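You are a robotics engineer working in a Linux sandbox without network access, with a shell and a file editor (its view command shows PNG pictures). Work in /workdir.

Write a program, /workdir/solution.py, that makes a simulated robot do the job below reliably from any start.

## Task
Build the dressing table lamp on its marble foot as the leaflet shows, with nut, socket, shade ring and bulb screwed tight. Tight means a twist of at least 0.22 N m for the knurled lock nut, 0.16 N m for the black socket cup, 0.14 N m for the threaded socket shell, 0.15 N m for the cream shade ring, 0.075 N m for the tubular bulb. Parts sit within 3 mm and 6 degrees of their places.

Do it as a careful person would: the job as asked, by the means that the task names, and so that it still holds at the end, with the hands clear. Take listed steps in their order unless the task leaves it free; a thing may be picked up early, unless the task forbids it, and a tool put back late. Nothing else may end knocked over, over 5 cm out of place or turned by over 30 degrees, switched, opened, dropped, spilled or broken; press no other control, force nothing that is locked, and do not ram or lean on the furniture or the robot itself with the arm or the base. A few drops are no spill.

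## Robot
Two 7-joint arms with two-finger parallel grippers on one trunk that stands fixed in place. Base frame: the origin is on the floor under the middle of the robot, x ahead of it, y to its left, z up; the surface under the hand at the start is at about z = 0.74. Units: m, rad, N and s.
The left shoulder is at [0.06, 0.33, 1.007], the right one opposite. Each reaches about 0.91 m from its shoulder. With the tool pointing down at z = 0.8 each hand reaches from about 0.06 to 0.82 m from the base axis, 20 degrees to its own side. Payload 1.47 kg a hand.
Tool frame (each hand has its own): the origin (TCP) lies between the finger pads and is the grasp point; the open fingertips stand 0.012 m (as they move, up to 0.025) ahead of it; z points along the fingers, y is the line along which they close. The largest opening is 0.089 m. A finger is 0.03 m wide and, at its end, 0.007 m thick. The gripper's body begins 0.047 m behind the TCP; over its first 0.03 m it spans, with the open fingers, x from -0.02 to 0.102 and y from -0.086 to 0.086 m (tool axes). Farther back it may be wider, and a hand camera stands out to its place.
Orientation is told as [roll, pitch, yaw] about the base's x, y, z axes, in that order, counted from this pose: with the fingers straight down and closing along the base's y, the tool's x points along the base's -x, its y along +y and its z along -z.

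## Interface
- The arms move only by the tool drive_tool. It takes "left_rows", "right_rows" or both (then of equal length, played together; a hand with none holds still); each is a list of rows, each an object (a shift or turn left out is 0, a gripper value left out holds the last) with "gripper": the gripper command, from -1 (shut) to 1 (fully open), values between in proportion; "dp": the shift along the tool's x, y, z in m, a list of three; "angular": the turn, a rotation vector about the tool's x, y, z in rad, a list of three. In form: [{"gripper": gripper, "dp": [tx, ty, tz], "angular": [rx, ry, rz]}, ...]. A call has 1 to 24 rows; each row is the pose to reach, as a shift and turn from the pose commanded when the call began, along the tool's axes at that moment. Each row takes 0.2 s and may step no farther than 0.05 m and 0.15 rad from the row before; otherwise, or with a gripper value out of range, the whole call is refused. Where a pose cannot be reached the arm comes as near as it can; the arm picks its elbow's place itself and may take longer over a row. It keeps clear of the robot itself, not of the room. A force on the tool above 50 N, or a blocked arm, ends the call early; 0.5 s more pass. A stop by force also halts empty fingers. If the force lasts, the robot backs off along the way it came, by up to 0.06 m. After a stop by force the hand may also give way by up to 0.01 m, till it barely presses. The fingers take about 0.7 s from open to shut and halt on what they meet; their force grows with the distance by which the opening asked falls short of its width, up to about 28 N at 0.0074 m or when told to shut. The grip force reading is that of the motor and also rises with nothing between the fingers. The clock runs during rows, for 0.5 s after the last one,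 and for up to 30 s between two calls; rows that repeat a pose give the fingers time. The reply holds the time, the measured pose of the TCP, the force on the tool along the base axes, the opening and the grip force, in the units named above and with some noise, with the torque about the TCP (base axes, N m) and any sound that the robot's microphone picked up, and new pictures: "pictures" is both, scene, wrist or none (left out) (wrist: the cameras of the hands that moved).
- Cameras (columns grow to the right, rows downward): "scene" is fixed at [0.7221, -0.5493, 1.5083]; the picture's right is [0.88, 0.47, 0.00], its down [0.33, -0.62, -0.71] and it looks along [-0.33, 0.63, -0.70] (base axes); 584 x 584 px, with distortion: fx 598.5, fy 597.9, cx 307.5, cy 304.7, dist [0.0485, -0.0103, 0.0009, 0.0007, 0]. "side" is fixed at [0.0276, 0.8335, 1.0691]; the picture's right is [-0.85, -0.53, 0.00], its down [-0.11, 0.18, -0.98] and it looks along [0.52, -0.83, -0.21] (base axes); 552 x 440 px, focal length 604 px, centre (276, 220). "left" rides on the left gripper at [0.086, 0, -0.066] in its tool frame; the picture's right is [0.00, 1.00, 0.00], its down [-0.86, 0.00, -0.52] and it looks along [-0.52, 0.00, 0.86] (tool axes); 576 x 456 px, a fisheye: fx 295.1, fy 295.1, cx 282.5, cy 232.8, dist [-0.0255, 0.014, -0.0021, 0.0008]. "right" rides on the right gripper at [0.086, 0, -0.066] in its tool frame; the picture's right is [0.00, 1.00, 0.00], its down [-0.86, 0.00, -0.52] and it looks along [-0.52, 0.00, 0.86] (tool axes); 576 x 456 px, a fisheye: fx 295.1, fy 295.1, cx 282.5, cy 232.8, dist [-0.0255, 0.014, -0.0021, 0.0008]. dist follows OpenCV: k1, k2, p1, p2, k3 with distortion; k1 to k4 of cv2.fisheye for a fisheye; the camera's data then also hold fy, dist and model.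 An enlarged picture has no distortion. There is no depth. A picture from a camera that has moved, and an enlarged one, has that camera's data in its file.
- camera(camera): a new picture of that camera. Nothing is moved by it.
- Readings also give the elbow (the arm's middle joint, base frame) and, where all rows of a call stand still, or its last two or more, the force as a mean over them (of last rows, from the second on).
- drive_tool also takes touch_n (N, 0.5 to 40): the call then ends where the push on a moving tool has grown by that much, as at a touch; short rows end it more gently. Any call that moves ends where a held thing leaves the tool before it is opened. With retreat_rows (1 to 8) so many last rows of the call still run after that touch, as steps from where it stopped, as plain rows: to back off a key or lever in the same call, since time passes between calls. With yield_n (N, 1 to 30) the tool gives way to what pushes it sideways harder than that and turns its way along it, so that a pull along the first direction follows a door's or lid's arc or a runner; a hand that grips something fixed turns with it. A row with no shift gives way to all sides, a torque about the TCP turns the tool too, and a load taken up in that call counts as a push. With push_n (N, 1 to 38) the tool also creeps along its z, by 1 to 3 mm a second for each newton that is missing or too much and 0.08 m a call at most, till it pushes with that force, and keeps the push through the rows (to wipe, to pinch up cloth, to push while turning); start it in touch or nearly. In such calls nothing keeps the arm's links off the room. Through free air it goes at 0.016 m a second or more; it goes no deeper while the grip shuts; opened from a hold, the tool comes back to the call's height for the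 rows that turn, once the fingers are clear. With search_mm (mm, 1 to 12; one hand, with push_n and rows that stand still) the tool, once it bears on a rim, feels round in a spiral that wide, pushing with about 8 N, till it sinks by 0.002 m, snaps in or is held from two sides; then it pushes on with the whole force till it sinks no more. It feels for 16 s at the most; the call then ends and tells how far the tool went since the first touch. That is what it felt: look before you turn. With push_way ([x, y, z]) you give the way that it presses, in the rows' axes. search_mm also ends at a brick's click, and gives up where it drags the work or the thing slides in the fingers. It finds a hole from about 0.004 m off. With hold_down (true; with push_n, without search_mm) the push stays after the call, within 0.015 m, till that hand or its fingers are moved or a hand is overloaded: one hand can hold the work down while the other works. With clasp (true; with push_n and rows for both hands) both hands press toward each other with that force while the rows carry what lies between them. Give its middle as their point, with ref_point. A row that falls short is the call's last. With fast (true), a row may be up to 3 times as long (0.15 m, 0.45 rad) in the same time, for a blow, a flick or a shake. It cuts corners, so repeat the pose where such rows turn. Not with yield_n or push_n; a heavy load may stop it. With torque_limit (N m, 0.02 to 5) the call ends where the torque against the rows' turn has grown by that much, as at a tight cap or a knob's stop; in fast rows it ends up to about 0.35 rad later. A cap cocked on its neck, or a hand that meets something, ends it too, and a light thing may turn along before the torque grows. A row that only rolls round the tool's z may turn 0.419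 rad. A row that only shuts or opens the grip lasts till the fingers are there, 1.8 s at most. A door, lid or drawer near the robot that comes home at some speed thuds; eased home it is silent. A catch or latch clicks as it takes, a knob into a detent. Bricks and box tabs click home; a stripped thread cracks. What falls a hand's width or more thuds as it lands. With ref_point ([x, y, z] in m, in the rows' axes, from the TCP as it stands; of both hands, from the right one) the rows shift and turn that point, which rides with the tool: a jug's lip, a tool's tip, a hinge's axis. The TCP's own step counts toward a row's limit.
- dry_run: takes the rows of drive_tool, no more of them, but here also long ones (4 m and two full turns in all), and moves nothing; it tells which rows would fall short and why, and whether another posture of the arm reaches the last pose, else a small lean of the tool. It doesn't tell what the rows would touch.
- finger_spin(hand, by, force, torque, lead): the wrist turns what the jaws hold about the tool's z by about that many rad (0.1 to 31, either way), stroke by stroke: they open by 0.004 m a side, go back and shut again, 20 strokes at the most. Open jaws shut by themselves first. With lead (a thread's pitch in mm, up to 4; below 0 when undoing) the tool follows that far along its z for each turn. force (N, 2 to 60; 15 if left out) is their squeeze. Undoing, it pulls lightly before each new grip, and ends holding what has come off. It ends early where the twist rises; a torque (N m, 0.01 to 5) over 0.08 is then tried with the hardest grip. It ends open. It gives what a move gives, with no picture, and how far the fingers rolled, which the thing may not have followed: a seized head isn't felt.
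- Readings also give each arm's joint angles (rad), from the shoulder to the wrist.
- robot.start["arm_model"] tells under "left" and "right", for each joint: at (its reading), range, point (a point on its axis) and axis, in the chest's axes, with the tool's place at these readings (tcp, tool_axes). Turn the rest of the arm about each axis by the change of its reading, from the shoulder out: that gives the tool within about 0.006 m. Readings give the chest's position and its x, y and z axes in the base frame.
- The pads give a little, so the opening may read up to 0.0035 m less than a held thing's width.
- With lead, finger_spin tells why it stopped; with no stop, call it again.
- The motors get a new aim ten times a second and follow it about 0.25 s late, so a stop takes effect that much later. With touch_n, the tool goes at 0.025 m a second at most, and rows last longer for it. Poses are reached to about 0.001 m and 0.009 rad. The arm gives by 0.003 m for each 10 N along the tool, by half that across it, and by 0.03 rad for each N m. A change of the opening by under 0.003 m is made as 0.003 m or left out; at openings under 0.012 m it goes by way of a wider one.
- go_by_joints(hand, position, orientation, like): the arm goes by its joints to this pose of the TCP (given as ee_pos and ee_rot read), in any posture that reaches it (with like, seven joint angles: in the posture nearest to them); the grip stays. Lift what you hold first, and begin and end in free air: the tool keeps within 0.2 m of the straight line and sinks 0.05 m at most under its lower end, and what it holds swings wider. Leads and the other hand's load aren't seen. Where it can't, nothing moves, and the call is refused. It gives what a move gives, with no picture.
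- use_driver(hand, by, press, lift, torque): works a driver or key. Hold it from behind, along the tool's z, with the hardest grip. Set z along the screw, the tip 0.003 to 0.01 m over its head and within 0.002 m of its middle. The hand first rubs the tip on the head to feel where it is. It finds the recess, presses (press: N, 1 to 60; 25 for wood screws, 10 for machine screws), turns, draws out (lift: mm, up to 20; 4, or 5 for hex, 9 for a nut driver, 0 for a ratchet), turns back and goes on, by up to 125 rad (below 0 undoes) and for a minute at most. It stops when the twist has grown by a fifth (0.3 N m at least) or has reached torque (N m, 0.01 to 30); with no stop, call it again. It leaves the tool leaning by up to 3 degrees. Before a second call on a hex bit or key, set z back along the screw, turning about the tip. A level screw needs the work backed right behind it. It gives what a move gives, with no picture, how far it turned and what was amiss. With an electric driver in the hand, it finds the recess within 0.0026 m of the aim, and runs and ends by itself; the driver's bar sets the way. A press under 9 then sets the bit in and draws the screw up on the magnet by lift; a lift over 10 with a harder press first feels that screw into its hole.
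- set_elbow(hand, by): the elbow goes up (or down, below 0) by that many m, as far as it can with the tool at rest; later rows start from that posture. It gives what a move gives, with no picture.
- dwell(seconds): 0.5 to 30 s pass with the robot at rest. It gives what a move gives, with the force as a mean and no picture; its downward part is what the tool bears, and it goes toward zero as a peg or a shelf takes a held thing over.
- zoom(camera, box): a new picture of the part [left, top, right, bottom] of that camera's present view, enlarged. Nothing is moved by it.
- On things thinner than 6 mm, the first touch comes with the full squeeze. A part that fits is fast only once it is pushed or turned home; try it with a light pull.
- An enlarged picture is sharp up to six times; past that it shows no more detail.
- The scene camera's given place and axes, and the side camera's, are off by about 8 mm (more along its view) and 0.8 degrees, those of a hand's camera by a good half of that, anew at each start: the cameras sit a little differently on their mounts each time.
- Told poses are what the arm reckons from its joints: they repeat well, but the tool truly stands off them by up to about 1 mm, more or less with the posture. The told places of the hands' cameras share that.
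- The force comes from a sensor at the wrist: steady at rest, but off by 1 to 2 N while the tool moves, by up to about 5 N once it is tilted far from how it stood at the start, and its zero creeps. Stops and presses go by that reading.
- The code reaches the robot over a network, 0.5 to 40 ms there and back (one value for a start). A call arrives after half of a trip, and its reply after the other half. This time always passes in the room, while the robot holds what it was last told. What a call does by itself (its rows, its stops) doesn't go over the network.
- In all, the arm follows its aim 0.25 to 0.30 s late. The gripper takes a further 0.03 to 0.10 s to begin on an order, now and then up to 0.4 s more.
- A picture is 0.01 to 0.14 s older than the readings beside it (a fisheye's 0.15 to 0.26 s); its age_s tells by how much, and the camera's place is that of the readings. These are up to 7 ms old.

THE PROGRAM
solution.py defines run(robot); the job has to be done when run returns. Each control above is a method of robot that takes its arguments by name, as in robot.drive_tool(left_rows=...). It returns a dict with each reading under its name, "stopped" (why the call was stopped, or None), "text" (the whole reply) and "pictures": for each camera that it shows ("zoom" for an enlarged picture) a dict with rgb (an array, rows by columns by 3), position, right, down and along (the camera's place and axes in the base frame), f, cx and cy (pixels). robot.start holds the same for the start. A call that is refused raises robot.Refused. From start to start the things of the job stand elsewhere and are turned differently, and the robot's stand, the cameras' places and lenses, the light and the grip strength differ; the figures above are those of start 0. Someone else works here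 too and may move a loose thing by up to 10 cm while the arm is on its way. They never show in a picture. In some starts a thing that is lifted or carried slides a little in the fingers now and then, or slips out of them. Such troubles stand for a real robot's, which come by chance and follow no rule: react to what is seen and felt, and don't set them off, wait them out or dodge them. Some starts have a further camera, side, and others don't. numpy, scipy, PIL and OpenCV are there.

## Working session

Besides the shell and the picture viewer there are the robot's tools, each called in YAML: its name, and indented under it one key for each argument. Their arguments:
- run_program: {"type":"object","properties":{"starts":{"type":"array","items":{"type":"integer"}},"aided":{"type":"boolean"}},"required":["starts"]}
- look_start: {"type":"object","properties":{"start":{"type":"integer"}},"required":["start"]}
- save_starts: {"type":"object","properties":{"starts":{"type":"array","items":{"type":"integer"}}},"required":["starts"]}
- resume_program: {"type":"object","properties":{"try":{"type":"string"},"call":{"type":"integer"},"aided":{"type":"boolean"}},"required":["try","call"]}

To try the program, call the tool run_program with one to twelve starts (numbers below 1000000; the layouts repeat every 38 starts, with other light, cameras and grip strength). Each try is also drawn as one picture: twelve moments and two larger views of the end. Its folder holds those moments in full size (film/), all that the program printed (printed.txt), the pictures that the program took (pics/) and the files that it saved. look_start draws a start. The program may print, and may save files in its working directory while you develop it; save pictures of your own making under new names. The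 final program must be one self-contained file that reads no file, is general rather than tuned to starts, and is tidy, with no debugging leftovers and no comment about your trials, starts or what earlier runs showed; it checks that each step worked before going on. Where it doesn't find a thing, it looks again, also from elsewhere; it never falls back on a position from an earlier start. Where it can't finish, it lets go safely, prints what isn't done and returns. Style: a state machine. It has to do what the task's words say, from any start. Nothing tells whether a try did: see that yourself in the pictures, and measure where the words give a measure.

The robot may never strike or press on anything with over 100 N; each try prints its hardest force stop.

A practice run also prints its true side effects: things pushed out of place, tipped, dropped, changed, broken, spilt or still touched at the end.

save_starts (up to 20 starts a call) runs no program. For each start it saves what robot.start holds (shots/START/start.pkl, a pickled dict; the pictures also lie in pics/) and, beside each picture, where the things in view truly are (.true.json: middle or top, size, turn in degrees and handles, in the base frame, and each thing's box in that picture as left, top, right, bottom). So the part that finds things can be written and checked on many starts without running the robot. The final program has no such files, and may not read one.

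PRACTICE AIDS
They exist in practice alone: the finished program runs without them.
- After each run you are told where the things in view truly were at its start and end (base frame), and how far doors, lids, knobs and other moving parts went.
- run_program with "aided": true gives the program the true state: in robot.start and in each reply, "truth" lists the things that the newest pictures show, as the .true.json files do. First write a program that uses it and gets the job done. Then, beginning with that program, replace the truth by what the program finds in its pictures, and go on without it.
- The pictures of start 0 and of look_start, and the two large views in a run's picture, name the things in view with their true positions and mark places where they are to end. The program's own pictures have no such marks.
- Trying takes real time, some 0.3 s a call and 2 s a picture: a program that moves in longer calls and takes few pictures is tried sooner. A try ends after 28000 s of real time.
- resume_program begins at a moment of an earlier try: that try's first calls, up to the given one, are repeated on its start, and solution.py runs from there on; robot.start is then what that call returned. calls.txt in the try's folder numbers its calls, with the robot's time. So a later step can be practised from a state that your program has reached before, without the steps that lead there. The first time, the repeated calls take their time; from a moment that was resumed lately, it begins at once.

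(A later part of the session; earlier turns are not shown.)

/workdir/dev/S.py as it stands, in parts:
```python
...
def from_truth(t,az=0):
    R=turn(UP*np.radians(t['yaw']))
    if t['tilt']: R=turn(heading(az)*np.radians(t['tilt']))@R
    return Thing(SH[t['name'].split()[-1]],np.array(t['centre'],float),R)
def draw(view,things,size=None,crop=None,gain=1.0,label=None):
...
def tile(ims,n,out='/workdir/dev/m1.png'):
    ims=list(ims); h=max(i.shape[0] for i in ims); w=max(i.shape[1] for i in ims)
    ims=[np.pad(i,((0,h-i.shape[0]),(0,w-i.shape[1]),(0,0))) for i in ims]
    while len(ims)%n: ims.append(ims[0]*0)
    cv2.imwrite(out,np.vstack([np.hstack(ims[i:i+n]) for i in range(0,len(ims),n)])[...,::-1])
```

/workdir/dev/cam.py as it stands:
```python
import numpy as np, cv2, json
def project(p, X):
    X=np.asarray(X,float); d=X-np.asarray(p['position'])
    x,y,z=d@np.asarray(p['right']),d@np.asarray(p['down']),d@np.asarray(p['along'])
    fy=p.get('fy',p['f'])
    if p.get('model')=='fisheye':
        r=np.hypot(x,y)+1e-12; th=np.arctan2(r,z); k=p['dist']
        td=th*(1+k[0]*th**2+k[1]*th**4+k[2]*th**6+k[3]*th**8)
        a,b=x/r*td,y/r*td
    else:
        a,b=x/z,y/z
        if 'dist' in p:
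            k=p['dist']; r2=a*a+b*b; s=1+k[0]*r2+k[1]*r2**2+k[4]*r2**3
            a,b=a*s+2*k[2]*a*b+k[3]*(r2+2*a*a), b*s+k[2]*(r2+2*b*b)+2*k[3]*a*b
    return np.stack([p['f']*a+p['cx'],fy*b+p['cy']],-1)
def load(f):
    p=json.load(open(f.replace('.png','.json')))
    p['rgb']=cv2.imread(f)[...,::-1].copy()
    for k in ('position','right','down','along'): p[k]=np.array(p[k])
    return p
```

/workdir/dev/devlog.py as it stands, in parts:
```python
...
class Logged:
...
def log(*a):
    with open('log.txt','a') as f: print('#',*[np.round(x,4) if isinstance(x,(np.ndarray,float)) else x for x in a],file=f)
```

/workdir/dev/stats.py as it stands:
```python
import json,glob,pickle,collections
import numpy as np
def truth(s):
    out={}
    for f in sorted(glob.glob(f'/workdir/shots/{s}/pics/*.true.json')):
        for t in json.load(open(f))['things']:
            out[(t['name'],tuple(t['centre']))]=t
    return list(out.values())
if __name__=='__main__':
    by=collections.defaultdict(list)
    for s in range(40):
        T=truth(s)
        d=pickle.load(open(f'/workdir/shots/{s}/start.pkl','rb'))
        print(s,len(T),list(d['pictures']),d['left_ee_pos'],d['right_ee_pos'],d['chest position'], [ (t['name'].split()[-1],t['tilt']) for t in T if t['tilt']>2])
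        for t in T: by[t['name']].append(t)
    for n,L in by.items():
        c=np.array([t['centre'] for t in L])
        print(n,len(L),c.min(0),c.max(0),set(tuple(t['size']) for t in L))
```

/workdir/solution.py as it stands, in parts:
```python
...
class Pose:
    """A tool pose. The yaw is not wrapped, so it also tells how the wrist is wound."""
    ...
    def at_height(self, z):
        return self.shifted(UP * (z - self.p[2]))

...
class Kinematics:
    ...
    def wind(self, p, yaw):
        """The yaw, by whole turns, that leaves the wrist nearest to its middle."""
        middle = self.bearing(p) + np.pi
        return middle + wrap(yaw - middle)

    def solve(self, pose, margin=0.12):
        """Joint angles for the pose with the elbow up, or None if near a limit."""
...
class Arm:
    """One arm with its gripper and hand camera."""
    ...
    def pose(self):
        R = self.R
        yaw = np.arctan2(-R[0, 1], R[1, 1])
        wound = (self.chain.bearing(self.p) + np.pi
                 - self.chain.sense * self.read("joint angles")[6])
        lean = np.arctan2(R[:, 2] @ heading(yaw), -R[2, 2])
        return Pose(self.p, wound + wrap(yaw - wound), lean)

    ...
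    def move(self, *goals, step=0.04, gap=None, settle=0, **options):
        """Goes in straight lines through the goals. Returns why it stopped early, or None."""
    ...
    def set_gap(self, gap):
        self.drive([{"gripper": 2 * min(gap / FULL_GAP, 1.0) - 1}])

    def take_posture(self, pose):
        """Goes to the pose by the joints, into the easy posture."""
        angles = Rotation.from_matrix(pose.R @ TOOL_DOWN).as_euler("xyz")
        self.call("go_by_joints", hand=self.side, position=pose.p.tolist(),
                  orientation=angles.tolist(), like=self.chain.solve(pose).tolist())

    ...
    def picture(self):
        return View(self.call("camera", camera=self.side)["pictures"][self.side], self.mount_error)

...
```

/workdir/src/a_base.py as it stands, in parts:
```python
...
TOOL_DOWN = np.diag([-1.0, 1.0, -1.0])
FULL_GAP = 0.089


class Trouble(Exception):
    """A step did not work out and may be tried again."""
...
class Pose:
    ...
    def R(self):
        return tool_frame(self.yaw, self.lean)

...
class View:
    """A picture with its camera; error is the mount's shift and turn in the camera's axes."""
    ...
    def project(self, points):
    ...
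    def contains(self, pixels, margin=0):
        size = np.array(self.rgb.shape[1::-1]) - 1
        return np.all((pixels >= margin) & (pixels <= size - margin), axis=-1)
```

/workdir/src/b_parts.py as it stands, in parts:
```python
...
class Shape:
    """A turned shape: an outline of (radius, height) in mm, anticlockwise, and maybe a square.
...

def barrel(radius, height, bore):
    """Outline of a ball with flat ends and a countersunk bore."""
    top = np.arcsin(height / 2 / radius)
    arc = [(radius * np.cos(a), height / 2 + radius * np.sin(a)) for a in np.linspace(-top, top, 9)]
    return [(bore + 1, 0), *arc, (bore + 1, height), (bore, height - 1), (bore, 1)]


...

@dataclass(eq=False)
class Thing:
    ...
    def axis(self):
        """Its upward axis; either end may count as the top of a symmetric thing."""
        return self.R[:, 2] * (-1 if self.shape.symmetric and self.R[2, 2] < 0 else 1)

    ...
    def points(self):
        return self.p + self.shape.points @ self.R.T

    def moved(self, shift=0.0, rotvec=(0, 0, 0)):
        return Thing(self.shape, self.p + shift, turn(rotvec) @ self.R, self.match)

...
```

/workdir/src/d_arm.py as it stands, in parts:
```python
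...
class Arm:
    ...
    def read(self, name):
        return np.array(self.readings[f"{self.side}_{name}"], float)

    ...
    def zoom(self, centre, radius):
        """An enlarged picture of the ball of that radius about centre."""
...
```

View /workdir/dev/m1.png

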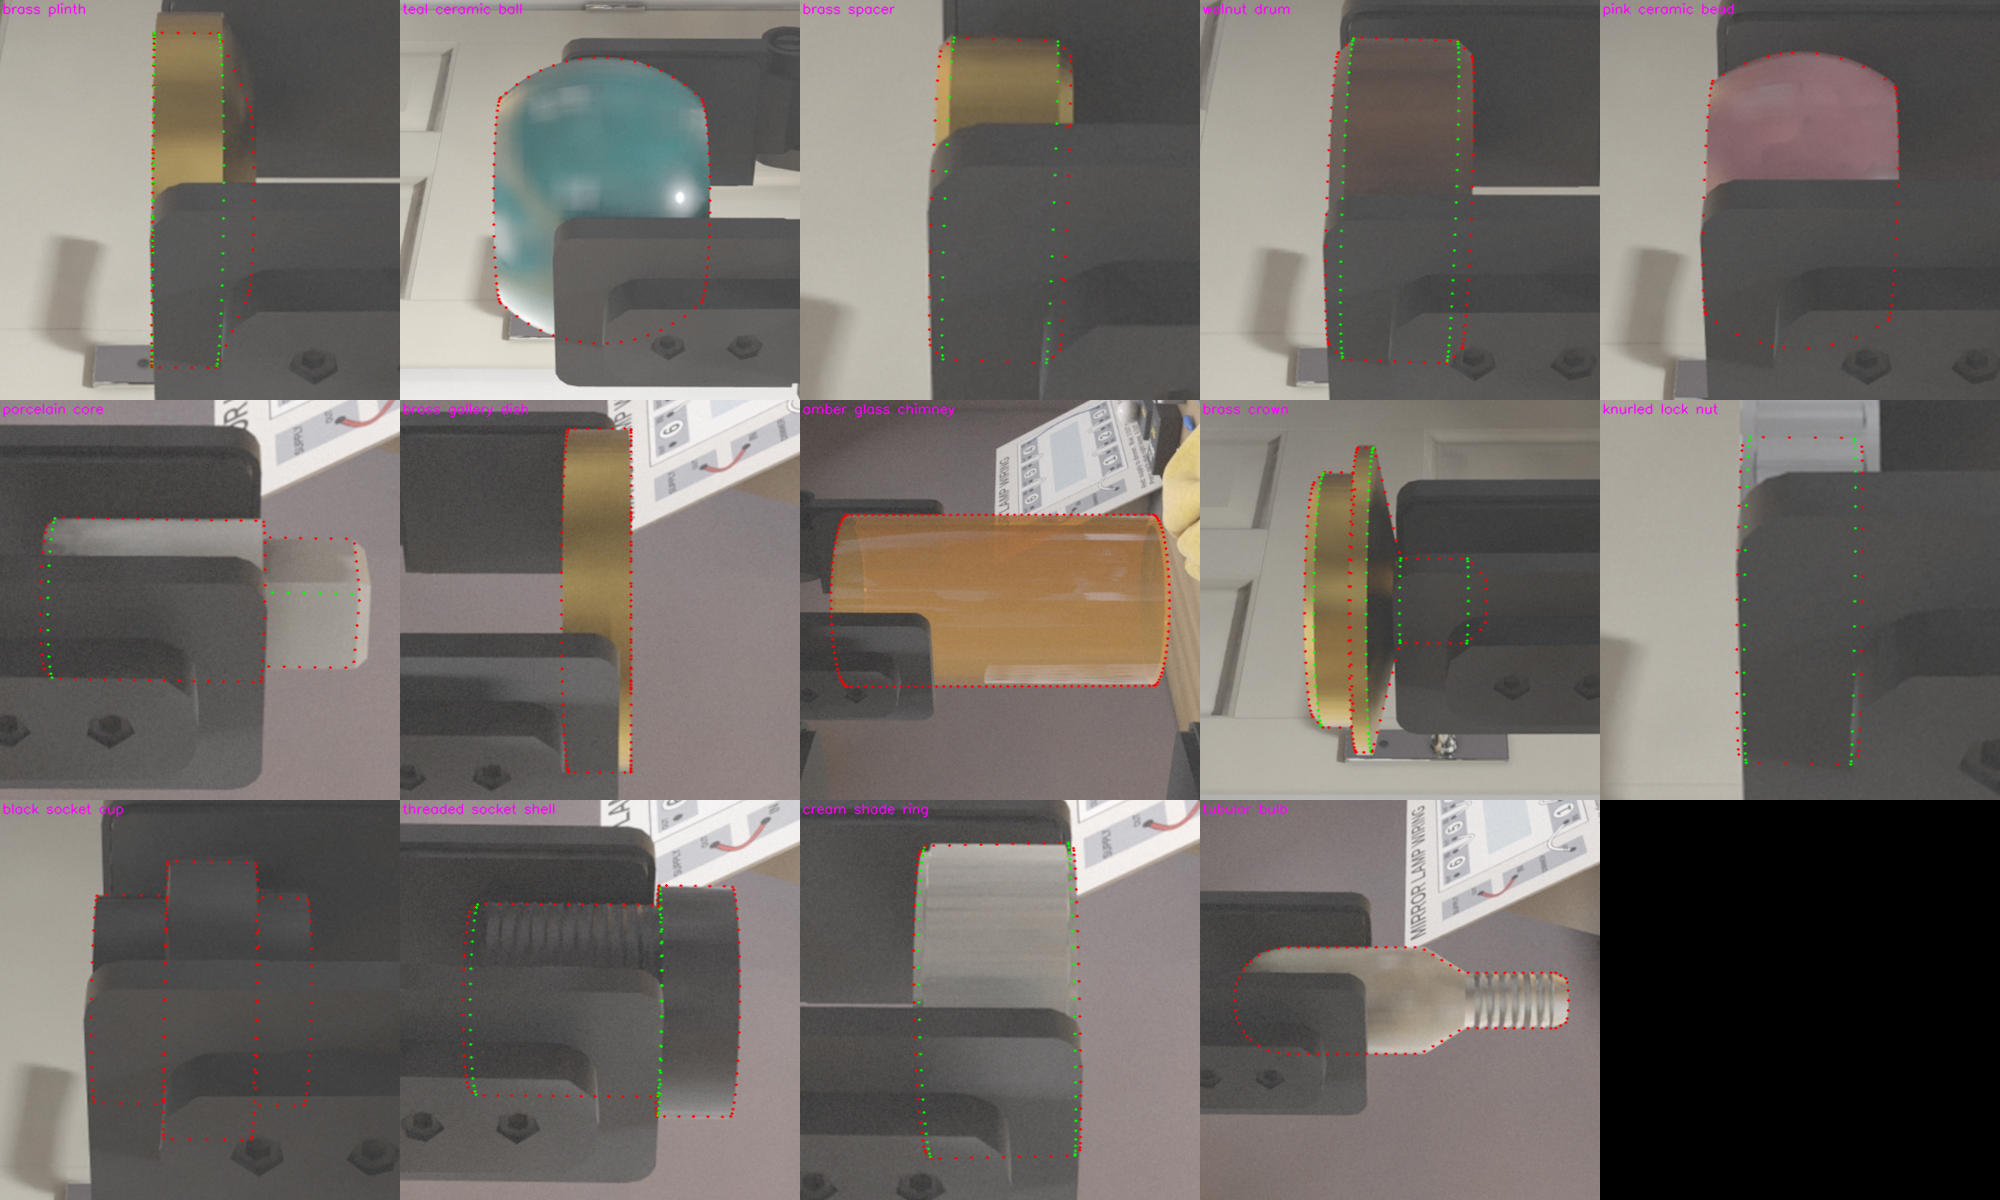

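```bash
cd /workdir && cat > dev/t5.py <<'EOF'
from S import *
T=truth(9); Z=sorted(glob.glob('/workdir/runs/005_start9/pics/*zoom.png'))
ims=[]
for f,t in zip(Z,T):
    if 'lamp' in t['name'] or (t['name']=='brass spacer' and t['yaw']>0): continue
    v=View(load(f),np.zeros(6)); th=from_truth(t)
    c=[fit(th.moved([dx,dy,0]),[v],0.004,slack=(0.01,0.01,0.003,0.02,0.02,0.3)) for dx in(-.006,0,.006) for dy in(-.006,0,.006)]
    best=max(c,key=lambda t:t.match)
    print(t['name'],(best.p-th.p)*1000,round(best.match,2),np.degrees(best.tilt).round(1))
    ims.append(draw(v,[best],size=400,crop=best.shape.size*1.0,gain=1.3,label=t['name']))
tile(ims,5)
EOF
cd dev && python3 t5.py
```

```text
brass plinth [ 4.3894 -3.4086  1.4226] 0.88 0.3
teal ceramic ball [ 4.4915 -1.572   1.2917] 0.78 0.3
brass spacer [ 3.8995 -2.8358  1.593 ] 0.88 0.2
walnut drum [ 3.1303 -2.3138  1.4565] 0.86 0.2
pink ceramic bead [ 4.4993 -5.239   0.9294] 0.88 0.3
porcelain core [-6.4508  2.5482  5.6487] 0.76 1.2
brass gallery dish [-7.7946  2.3982  6.2014] 0.91 0.2
amber glass chimney [-7.3723  3.943   7.0891] 0.83 0.6
brass crown [ 3.556  -2.4989  0.8418] 0.88 0.2
knurled lock nut [ 4.5365 -3.9883  1.2319] 0.83 0.3
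black socket cup [ 3.5444 -3.0323  1.8173] 0.75 0.8
threaded socket shell [-7.9192  2.1376  6.6701] 0.79 0.9
cream shade ring [-7.6213  2.2417  6.3462] 0.78 0.7
tubular bulb [-5.9751  3.7202  5.6337] 0.7 0.6
```

View /workdir/dev/m1.png

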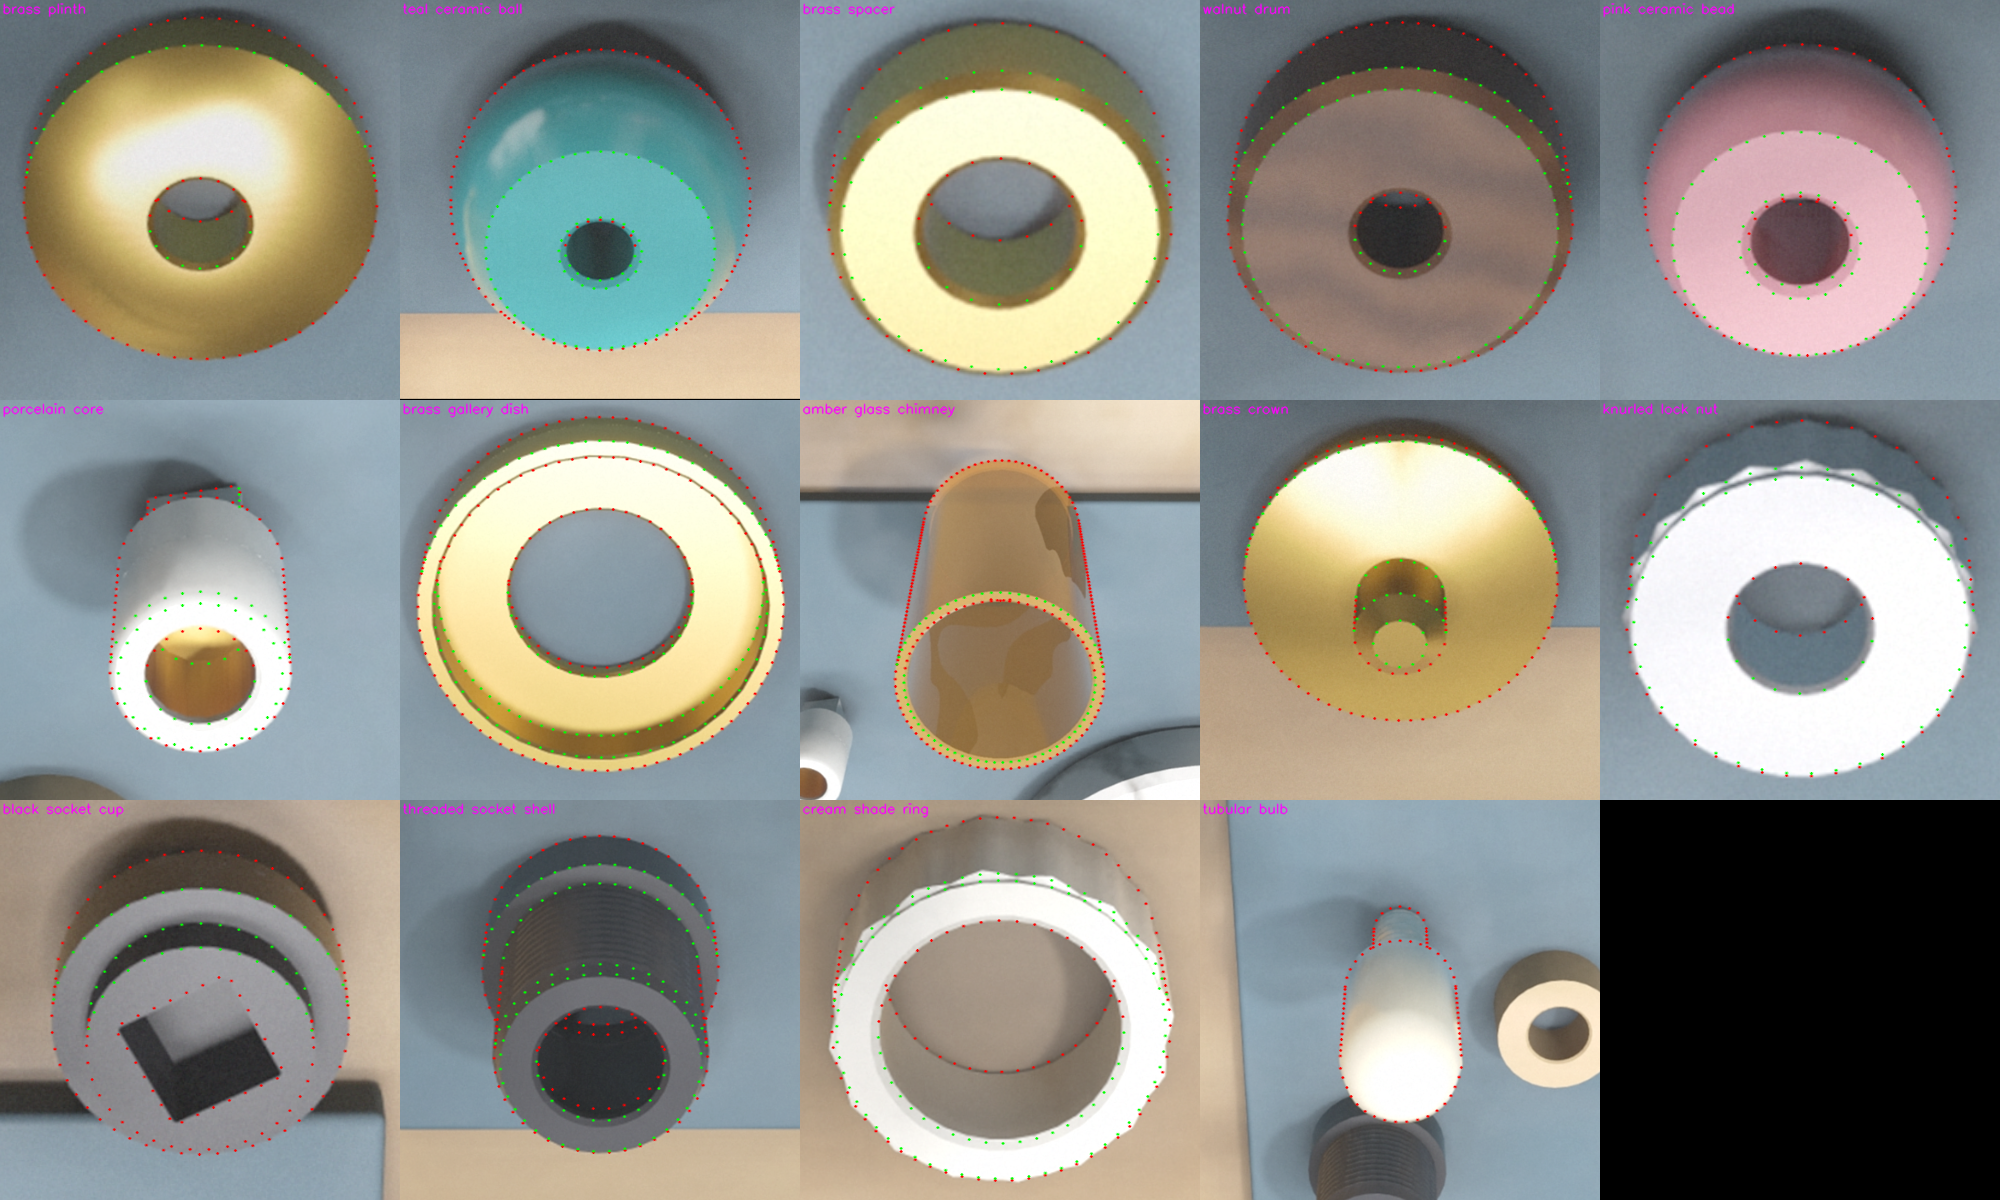

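```bash
cd /workdir
python3 - <<'EOF'
import re
s=open('/workdir/src/b_parts.py').read()
a=s.index('def barrel'); b=s.index('@dataclass(eq=False)')
s=s[:a]+'''def bored(wall, bore):
    """An outline made of an outer wall, from bottom to top, and a countersunk bore."""
    top = wall[-1][1]
    return [(bore + 0.9, 0), *wall, (bore + 0.9, top), (bore, top - 0.9), (bore, 0.9)]


def barrel(radius, height):
    rise = np.arcsin(height / 2 / radius) * np.linspace(-1, 1, 9)
    return [(radius * np.cos(a), height / 2 + radius * np.sin(a)) for a in rise]


def bevelled(radius, height, bevel):
    return [(radius - bevel, 0), (radius, bevel), (radius, height - bevel), (radius - bevel, height)]


FOOT = Shape("marble foot", "white", [(0, 0), (70, 0), (70, 23), (67, 26), (5, 26), (5, 151.5),
                                      (3.7, 153), (0, 153)])
PLINTH = Shape("brass plinth", "brass", bored([(21, 0), (21, 8), (12, 12)], 5.4))
BALL = Shape("teal ball", "teal", bored(barrel(26, 36), 5.4), symmetric=True)
SPACER = Shape("brass spacer", "brass", bored(bevelled(12.5, 10, 0.9), 5.4), symmetric=True)
DRUM = Shape("walnut drum", "walnut", bored(bevelled(22, 18, 2), 5.4), symmetric=True)
BEAD = Shape("pink bead", "pink", bored(barrel(18, 22), 5.4), symmetric=True)
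NUT = Shape("lock nut", "white", bored([(13.8, 0), (13.8, 10)], 5.1), symmetric=True)
CUP = Shape("socket cup", "black", [(5.9, 0), (12, 0), (12, 8), (16, 8), (16, 18), (12, 18),
                                    (12, 24), (0, 24), (0, 10), (5.2, 10)], square=(6.4, 24, 24))
CORE = Shape("porcelain core", "white", [(0, 13), (10.5, 13), (10.5, 39.7), (6.3, 40), (6.3, 25),
                                         (0, 25)], square=(6, 0, 13))
SHELL = Shape("socket shell", "black", [(12.7, 0), (16, 0), (16, 10), (13.2, 10), (13.1, 36),
                                        (8.2, 36), (8.2, 33), (11.3, 33), (11.3, 6), (12.7, 6)])
DISH = Shape("gallery dish", "brass", [(14.3, 0), (28, 0), (28, 10), (25.5, 10), (25.5, 3),
                                       (14.3, 3)])
RING = Shape("shade ring", "white", bored([(19.6, 0), (19.6, 19)], 13.6), symmetric=True)
BULB = Shape("bulb", "white", [(0, 0), (4.7, 0), (5.7, 2), (5.7, 21), (11, 30), (11, 58),
                               (10, 62.2), (7.5, 65.5), (4, 67.5), (0, 68)])
CHIMNEY = Shape("glass chimney", "amber", [(22, 0), (24, 0), (24, 85), (22, 85)], symmetric=True)
CROWN = Shape("brass crown", "brass", [(0, 0), (19.5, 0), (21, 1.5), (21, 7), (25, 7), (25, 9.5),
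                                       (7, 14), (7, 25), (4, 28), (0, 28)])
WIDE_STAND = Shape("wide stand", "beech", [(9, 0), (15.5, 0), (15.5, 10), (9, 10)], symmetric=True)
SLIM_STAND = Shape("slim stand", "beech", [(6.5, 0), (13, 0), (13, 12), (6.5, 12)], symmetric=True)


'''+s[b:]
open('/workdir/src/b_parts.py','w').write(s)
EOF
cat > dev/t6.py <<'EOF'
from S import *
ims=[]
for s in (0,5):
    D=pickle.load(open(f'/workdir/runs/012_start{s}/data.pkl','rb'))
    for k in ('first','wide_left','wide_right'):
        v=View(D[k],np.zeros(6)); print(k,v.p,v.R[:,2]); ims.append(v.rgb)
tile(ims,3)
for s in range(0,40,3):
    d=pickle.load(open(f'/workdir/shots/{s}/start.pkl','rb'))
    lf=[t for t in truth(s) if 'leaflet' in t['name']]; ft=[t for t in truth(s) if 'marble' in t['name']]
    print(s,d['pictures']['scene']['position'],d['chest position'],lf and (lf[0]['centre'],lf[0]['size'],lf[0]['yaw']),ft[0]['centre'])
EOF
cd dev && python3 t6.py
```

```text
first [ 0.2756 -0.0393  1.1867] [ 0.5178 -0.0053 -0.8555]
wide_left [0.2573 0.2172 1.1461] [ 0.5081  0.1058 -0.8548]
wide_right [0.4619 0.0611 1.1031] [ 0.1004 -0.0057 -0.9949]
first [ 0.2735 -0.0396  1.1841] [ 0.5191 -0.0031 -0.8547]
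wide_left [0.2076 0.1678 1.1468] [ 0.5086  0.1059 -0.8545]
wide_right [ 0.2084 -0.1394  1.1459] [ 0.5081 -0.1046 -0.8549]Traceback (most recent call last):
  File "/workdir/dev/t6.py", line 11, in <module>
    print(s,d['pictures']['scene']['position'],d['chest position'],lf and (lf[0]['centre'],lf[0]['size'],lf[0]['yaw']),ft[0]['centre'])
                                                                                                                       ~~^^^
IndexError: list index out of range
```

View /workdir/dev/m1.png

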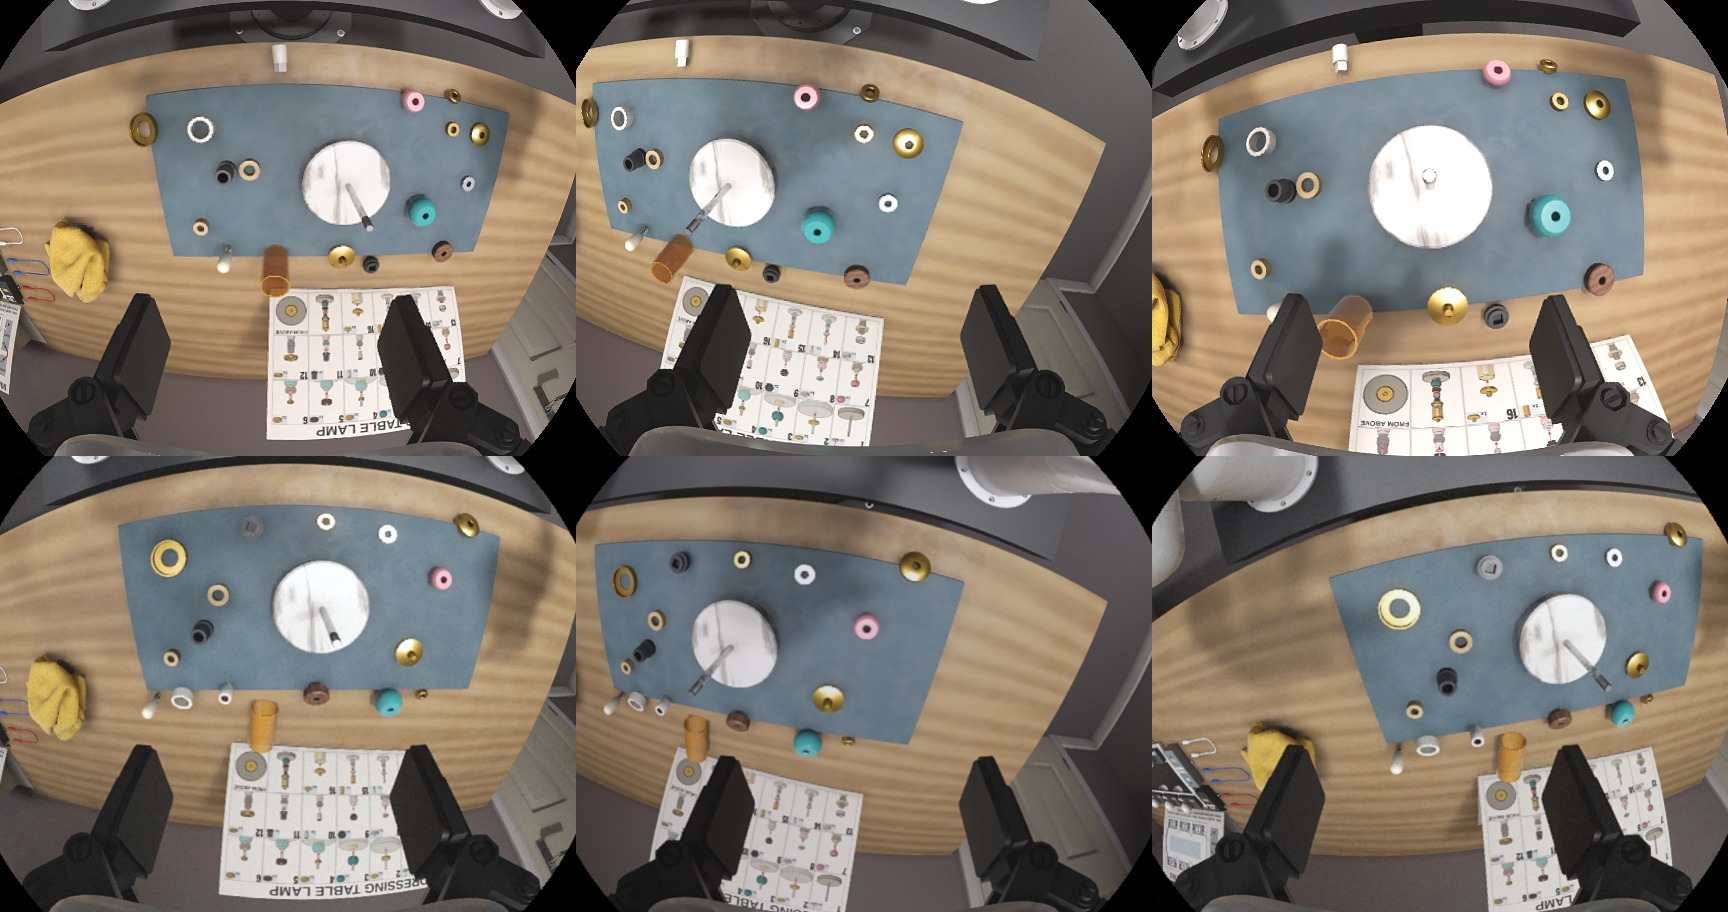

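```bash
cd /workdir && cat > dev/t6.py <<'EOF'
from S import *
for s in range(0,40):
    d=pickle.load(open(f'/workdir/shots/{s}/start.pkl','rb'))
    lf=[t for t in truth(s) if 'leaflet' in t['name']]; ft=[t for t in truth(s) if 'marble' in t['name']]
    if s%3==0: print(s,np.round(d['pictures']['scene']['position'],2),d['chest position'],lf and (lf[0]['centre'],lf[0]['size'],lf[0]['yaw']),ft and ft[0]['centre'])
print(d['arm_model']['left'])
print({t['name'] for s in range(40) for t in truth(s)})
EOF
cd dev && python3 t6.py; grep -n "bored" ../src/b_parts.py | head -3
```

```text
0 [ 0.72 -0.55  1.51] [-0.0001, 0.0001, 1.0071] ([0.779, 0.145, 0.873], [0.42, 0.193, 0.265], -92.0) []
3 [-0.09 -1.02  1.51] [0.0, -0.0001, 1.0069] [] [0.493, -0.085, 0.825]
6 [ 0.26 -1.51  1.73] [-0.0001, -0.0001, 1.007] [] [0.393, -0.085, 0.825]
9 [ 0.17 -0.92  1.58] [0.0001, 0.0, 1.007] [] [0.493, 0.015, 0.825]
12 [0.36 0.72 1.36] [-0.0002, -0.0001, 1.0069] [] [0.393, -0.035, 0.825]
15 [0.2  1.02 1.59] [-0.0001, -0.0002, 1.0068] [] [0.493, 0.015, 0.825]
18 [-0.09  0.37  1.39] [-0.0, 0.0001, 1.007] [] [0.393, -0.085, 0.825]
21 [0.26 0.88 1.61] [0.0001, 0.0001, 1.007] [] [0.393, -0.135, 0.825]
24 [0.42 0.65 1.36] [0.0001, -0.0, 1.007] [] [0.493, -0.135, 0.825]
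27 [0.73 0.33 1.61] [0.0001, 0.0, 1.0071] [] [0.543, -0.085, 0.825]
30 [0.06 0.8  1.56] [-0.0001, -0.0001, 1.0069] [] [0.493, -0.085, 0.825]
33 [ 0.98 -0.23  1.55] [0.0001, 0.0001, 1.007] [] [0.543, 0.065, 0.825]
36 [-0.12  0.35  1.35] [0.0, 0.0001, 1.007] [] [0.493, -0.135, 0.825]
39 [ 0.24 -1.02  1.75] [0.0001, -0.0002, 1.0073] [] [0.543, -0.135, 0.825]
{'at': [0.47962, -0.08901, 0.04468, 1.95442, 0.00401, 1.27688, -2.61834], 'range': [[-3.05433, 3.05433], [-2.02458, 2.05949], [-3.05433, 3.05433], [-0.05236, 3.15905], [-3.05433, 3.05433], [-1.65806, 3.10669], [-3.05433, 3.05433]], 'point': [[0.06, 0.33, 0.0], [0.06, 0.33, 0.0], [0.0369, 0.342, 0.2918], [0.0822, 0.3158, 0.2965], [0.3854, 0.1406, 0.2712], [0.3854, 0.1406, 0.2712], [0.4512, 0.1027, 0.1741]], 'axis': [[0.0, 0.0, -1.0], [0.4615, 0.8871, 0.0], [0.0788, -0.041, -0.996], [0.5005, 0.8658, 0.004], [-0.829, 0.4779, 0.2905], [0.4994, 0.8663, 0.0001], [0.0006, -0.0005, 1.0]], 'slides': [False, False, False, False, False, False, False], 'tcp': [0.4511, 0.1028, 0.0243], 'tool_axes': [[-1.0, -0.0004, 0.0006], [-0.0004, 1.0, 0.0005], [-0.0006, 0.0005, -1.0]]}
{'teal ceramic ball', 'porcelain core', 'tubular bulb', 'knurled lock nut', 'lamp leaflet', 'walnut drum', 'brass spacer', 'black socket cup', 'brass gallery dish', 'marble lamp foot', 'brass plinth', 'pink ceramic bead', 'threaded socket shell', 'cream shade ring', 'amber glass chimney', 'brass crown'}
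92:def bored(wall, bore):
109:PLINTH = Shape("brass plinth", "brass", bored([(21, 0), (21, 8), (12, 12)], 5.4))
110:BALL = Shape("teal ball", "teal", bored(barrel(26, 36), 5.4), symmetric=True)
```

```bash
cd /workdir && cat > dev/build.py <<'EOF'
import sys,glob
fs=sorted(glob.glob('/workdir/src/*.py'))
extra=sys.argv[1:]
open('/workdir/solution.py','w').write(''.join(open(f).read() for f in fs+extra))
EOF
cat >> dev/devlog.py <<'EOF'
def conv(x):
    if hasattr(x,'told_R'): return dict(rgb=x.rgb,position=x.told_p,right=x.told_R[:,0],down=x.told_R[:,1],along=x.told_R[:,2],f=x.f[0],fy=x.f[1],cx=x.c[0],cy=x.c[1],**({'model':'fisheye','dist':x.fisheye} if x.fisheye is not None else {}))
    if isinstance(x,(list,tuple)): return [conv(y) for y in x]
    if isinstance(x,dict): return {k:conv(y) for k,y in x.items()}
    return x
EOF
cat > dev/collect2.py <<'EOF'

import sys,pickle
sys.path.insert(0,'/workdir/dev')
from devlog import *
def run(robot):
    robot=Logged(robot); rd=dict(robot.start)
    L,R=Arm(robot,'left',rd),Arm(robot,'right',rd)
    def P(A,p,yaw,lean=0):
        p=np.array(p,float); return Pose(p,A.chain.wind(p,yaw),lean)
    for A,sg in ((L,1),(R,-1)):
        A.move(A.pose.at_height(1.1),gap=0.089); A.take_posture(P(A,[0.36,0.42*sg,1.08],0.9*sg))
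    lp=P(L,[0.42,0.20,0.98],np.pi/2,-1.75); log(L.chain.solve(lp)); L.take_posture(lp)
    D=[]
    for yaw,gap in((np.pi,.089),(np.pi/2,.089),(-np.pi/2,.089),(-np.pi/2,.04),(-np.pi/2,.015),(np.pi,.015)):
        R.take_posture(P(R,[0.42,-0.17,0.96],yaw)); R.set_gap(gap); robot.dwell(seconds=0.5)
        D.append((R.p,R.R,R.gap,R.read('joint angles'),L.zoom(np.array([0.42,-0.17,1.06]),0.15),L.picture()))
    pickle.dump(conv(D),open('data.pkl','wb'))
EOF
python3 dev/build.py dev/collect2.py
```

```text
(no output)
```

run_program:
  starts: [9]

```text
start 9: the program ran to its end; ended at 35 s after 35 calls; force stops 0; side effects: none; picture: runs/013_start9/film.png
truly, at the start (base frame, m): brass plinth middle [0.393, 0.255, 0.755], turned -90.0 degrees; teal ceramic ball middle [0.608, 0.138, 0.767], turned -13.0 degrees; brass spacer middle [0.361, 0.167, 0.754], turned -169.0 degrees; walnut drum middle [0.584, 0.236, 0.758], turned -60.0 degrees; brass spacer middle [0.358, 0.113, 0.754], turned 22.0 degrees; pink ceramic bead middle [0.455, 0.205, 0.76], turned 12.0 degrees; porcelain core middle [0.419, -0.114, 0.769], turned -81.0 degrees; brass gallery dish middle [0.397, -0.196, 0.754], turned 83.0 degrees; amber glass chimney middle [0.354, -0.055, 0.791], turned 159.0 degrees; brass crown middle [0.63, 0.034, 0.763], turned -157.0 degrees; knurled lock nut middle [0.518, 0.125, 0.754], turned -119.0 degrees; black socket cup middle [0.327, 0.304, 0.752], turned 27.0 degrees; threaded socket shell middle [0.612, -0.264, 0.767], turned 55.0 degrees; cream shade ring middle [0.673, -0.146, 0.749], turned 175.0 degrees; tubular bulb middle [0.555, -0.259, 0.783], turned -80.0 degrees; marble lamp foot middle [0.493, 0.015, 0.825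], turned -90.0 degrees
truly, at the end (base frame, m): brass plinth middle [0.393, 0.255, 0.755], turned -90.0 degrees; teal ceramic ball middle [0.608, 0.138, 0.767], turned -13.0 degrees; brass spacer middle [0.361, 0.167, 0.754], turned -169.0 degrees; walnut drum middle [0.584, 0.236, 0.758], turned -60.0 degrees; brass spacer middle [0.358, 0.113, 0.754], turned 22.0 degrees; pink ceramic bead middle [0.455, 0.205, 0.76], turned 12.0 degrees; porcelain core middle [0.419, -0.114, 0.769], turned -81.0 degrees; brass gallery dish middle [0.397, -0.196, 0.754], turned 83.0 degrees; amber glass chimney middle [0.354, -0.055, 0.791], turned 159.0 degrees; brass crown middle [0.63, 0.034, 0.763], turned -157.0 degrees; knurled lock nut middle [0.518, 0.125, 0.754], turned -119.0 degrees; black socket cup middle [0.327, 0.304, 0.752], turned 27.0 degrees; threaded socket shell middle [0.612, -0.264, 0.767], turned 55.0 degrees; cream shade ring middle [0.673, -0.146, 0.749], turned 175.0 degrees; tubular bulb middle [0.555, -0.259, 0.783], turned -80.0 degrees; marble lamp foot middle [0.493, 0.015, 0.825], turned -90.0 degrees
```

```bash
cd /workdir && cat > dev/t7.py <<'EOF'
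from S import *
D=pickle.load(open('/workdir/runs/013_start9/data.pkl','rb'))
ims=[]
for p,R,gap,q,z,w in D:
    v=View(z,np.zeros(6)); vw=View(w,np.zeros(6))
    k=0 if abs(R[0,0])>0.7 else 1
    u=np.arange(-0.16,0.16,0.0005); zz=np.arange(-0.32,0.04,0.0005)
    X=p+u[None,:,None]*R[:,k]+zz[:,None,None]*R[:,2]
    im=cv2.remap(vw.rgb,vw.project(X).astype(np.float32),None,cv2.INTER_LINEAR)
    px=v.project(X); im2=cv2.remap(v.rgb,px.astype(np.float32),None,cv2.INTER_LINEAR); ok=v.contains(px,1); im[ok]=im2[ok]
    im=(255*(im/255.)**0.6).astype(np.uint8)
    for a in np.arange(-0.16,0.16,0.02):
        c=int(round((a+0.16)/0.0005)); im[::4,c]=(255,0,0) if abs(a)>1e-6 else (0,255,0); cv2.putText(im,'%d'%round(a*1000),(c-10,715),0,0.35,(0,0,255),1)
    for a in np.arange(-0.32,0.04,0.02):
        c=int(round((a+0.32)/0.0005)); im[c,::4]=(255,0,0) if abs(a)>1e-6 else (0,255,0); cv2.putText(im,'%d'%round(a*1000),(0,c),0,0.35,(0,0,255),1)
    cv2.putText(im,'xy'[k]+' gap %.3f'%gap,(60,20),0,0.6,(255,0,255),1); ims.append(im); print(q)
tile([ims[i] for i in (0,2,3)],3)
EOF
cd dev && python3 t7.py
```

```text
[ 0.38  -0.241  0.035  2.314  0.009  1.07   0.408]
[ 0.365 -0.243  0.049  2.316  0.016  1.068  1.974]
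[ 0.44  -0.244 -0.019  2.32  -0.007  1.065 -1.145]
[ 0.44  -0.244 -0.019  2.32  -0.007  1.065 -1.145]
[ 0.44  -0.244 -0.019  2.32  -0.007  1.065 -1.145]
[ 0.426 -0.241 -0.007  2.314 -0.003  1.07   0.419]
```

View /workdir/dev/m1.png

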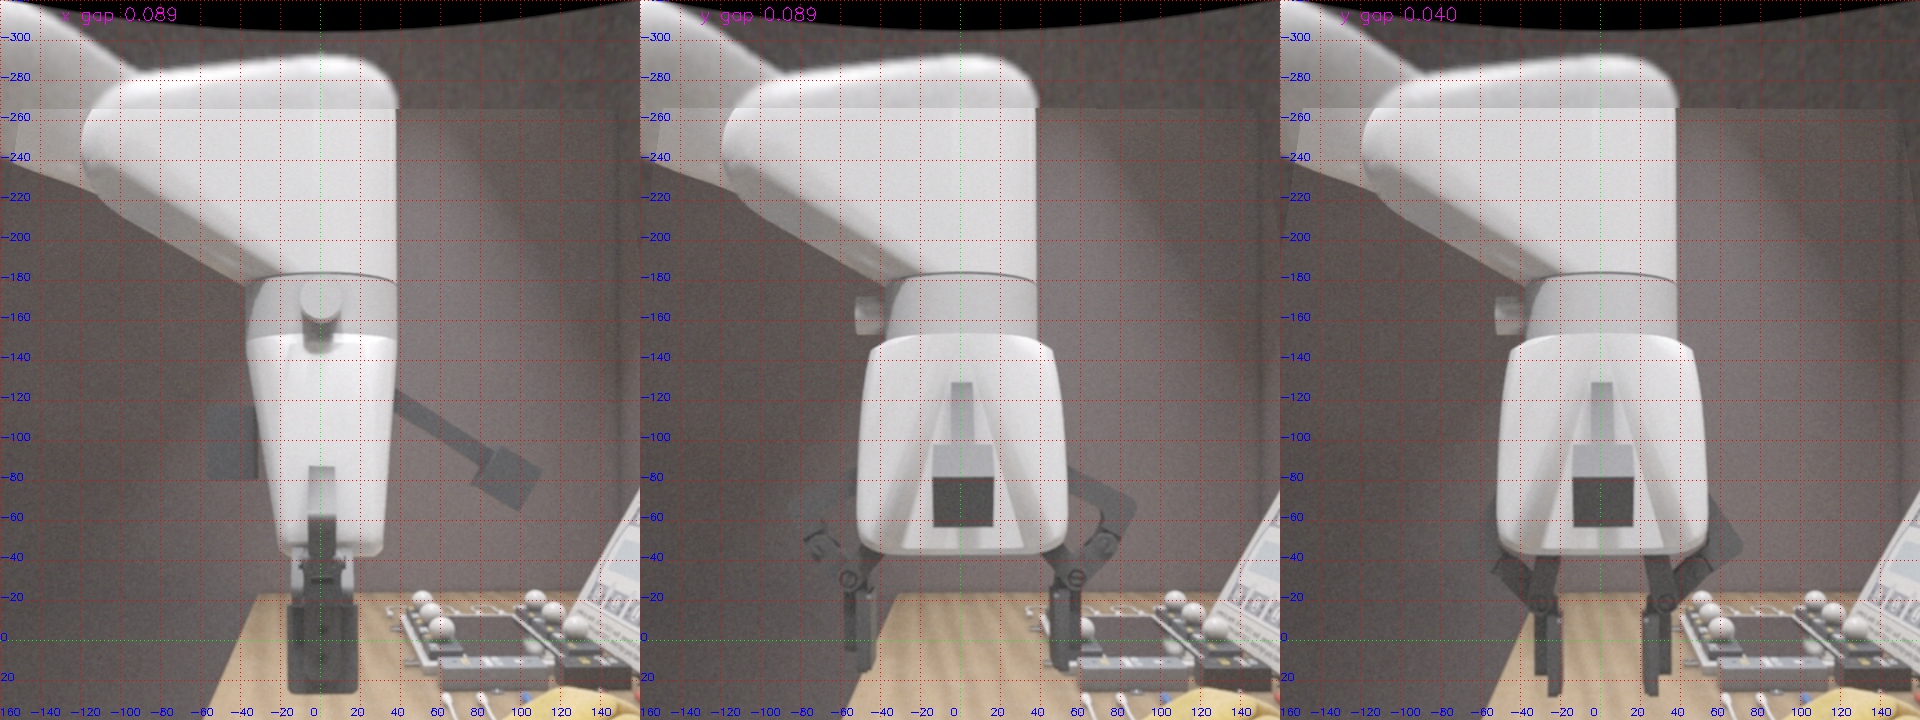

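```bash
cd /workdir
cat > src/c_sight.py <<'EOF'


# ---------------------------------------------------------------- the table seen from above

CELL = 0.002
CORNER = np.array([0.06, -0.72])
CELLS = CORNER + CELL * np.moveaxis(np.indices((470, 720)), 0, -1)


def cell_of(points):
    cells = np.round((points[..., :2] - CORNER) / CELL).astype(int)
    return (np.clip(cells[..., 0], 0, CELLS.shape[0] - 1),
            np.clip(cells[..., 1], 0, CELLS.shape[1] - 1))


def disc(radius):
    width = 2 * round(radius / CELL) + 1
    return cv2.getStructuringElement(cv2.MORPH_ELLIPSE, (width, width))


def grown(mask, by):
    """The mask widened by that much, or narrowed if it is below zero."""
    if by < 0:
        return ~grown(~mask, -by)
    return cv2.distanceTransform((~mask).astype(np.uint8), cv2.DIST_L2, 5) * CELL <= by


def patches(mask):
    """The connected patches of a mask, the largest first."""
    labels, n = ndimage.label(mask)
    sizes = np.bincount(labels.ravel())[1:]
    return [labels == i + 1 for i in np.argsort(-sizes)[:40]]


def filled(mask, outline=cv2.convexHull):
    """The area inside an outline drawn round the mask."""
    area = np.zeros(mask.shape, np.uint8)
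    if mask.any():
        corners = outline(cv2.findNonZero(mask.astype(np.uint8)))
        cv2.fillConvexPoly(area, np.round(corners * 8.0).astype(np.int32), 1, shift=3)
    return area > 0


def hue_of(tones):
    """How much redder and how much bluer than green: shade leaves that as it is."""
    return tones[..., [0, 2]] - tones[..., [1]]


def unlike(hue, ground):
    """Where the hue differs from that of the ground round about."""
    weight = cv2.blur(ground.astype(np.float32), (41, 41))[..., None]
    usual = cv2.blur(hue * ground[..., None], (41, 41)) + 0.02 * np.median(hue[ground], axis=0)
    return np.linalg.norm(hue - usual / (weight + 0.02), axis=2) > 0.085


class PlanView:
    """A wide picture laid on the table: where it shows mat, wood and other things."""

    def __init__(self, view):
        places = np.dstack([CELLS, np.full(CELLS.shape[:2], MAT_Z)])
        self.view, self.pixels = view, view.project(places).astype(np.float32)
        self.seen = view.contains(self.pixels, 2) & self.lay(view.free)
        tones = cv2.remap(view.tones, self.pixels, None, cv2.INTER_LINEAR)
        hue = hue_of(tones)
        warmth = hue[..., 0] - hue[..., 1]
        lit = self.seen & (tones[..., 1] > np.log(70))
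        mat = self._like(hue, lit & (warmth < -0.13))
        wood = self._like(hue, lit & (warmth > 0.25))
        self.mat = patches(grown(grown(mat & lit, -0.002), 0.002))[0]
        broad = [p for p in patches(grown(wood & lit, -0.004)) if p.sum() * CELL ** 2 > 0.003]
        self.table = filled(self.mat | grown(np.any(broad, axis=0), 0.004))
        on_mat = filled(self.mat)
        odd = np.where(on_mat, unlike(hue, mat & on_mat), unlike(hue, wood & ~on_mat))
        self.bare = self.seen & self.table & ~odd
        self.odd = self.seen & self.table & odd

    def _like(self, hue, sample):
        if sample.sum() * CELL ** 2 < 0.01:
            raise Trouble("the mat and the table are not in view")
        return self.seen & (np.linalg.norm(hue - np.median(hue[sample], axis=0), axis=2) < 0.12)

    def lay(self, mask):
        """A mask of the picture, laid on the table."""
        return cv2.remap(mask.astype(np.uint8), self.pixels, None, cv2.INTER_NEAREST) > 0
EOF
python3 - <<'EOF'
s=open('/workdir/src/a_base.py').read()
s=s.replace("FULL_GAP = 0.089\n","FULL_GAP = 0.089\nTABLE_Z = 0.74\nMAT_Z = TABLE_Z + 0.009\n")
open('/workdir/src/a_base.py','w').write(s)
EOF
cat > dev/t8.py <<'EOF'
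from S import *
ims=[]
for s in (0,1,2,5):
    D=pickle.load(open(f'/workdir/runs/012_start{s}/data.pkl','rb'))
    for k in ('first','wide_left'):
        v=View(D[k],np.zeros(6)); v.free=v.rgb.max(2)>-1; t=time.time(); P=PlanView(v); print(time.time()-t)
        im=cv2.remap(v.rgb,P.pixels,None,cv2.INTER_LINEAR)
        o=im.copy(); o[P.odd]=(255,0,0); o[~P.table]//=3
        ims.append(np.hstack([im[30:420,60:660],o[30:420,60:660]]) if 0 else o[30:420,40:680])
tile(ims,3)
EOF
cd dev && python3 t8.py
```

```text
0.11676645278930664
0.10712122917175293
0.08707571029663086
0.08775877952575684
0.10316586494445801
0.08311271667480469
0.10059571266174316
0.08940887451171875
```

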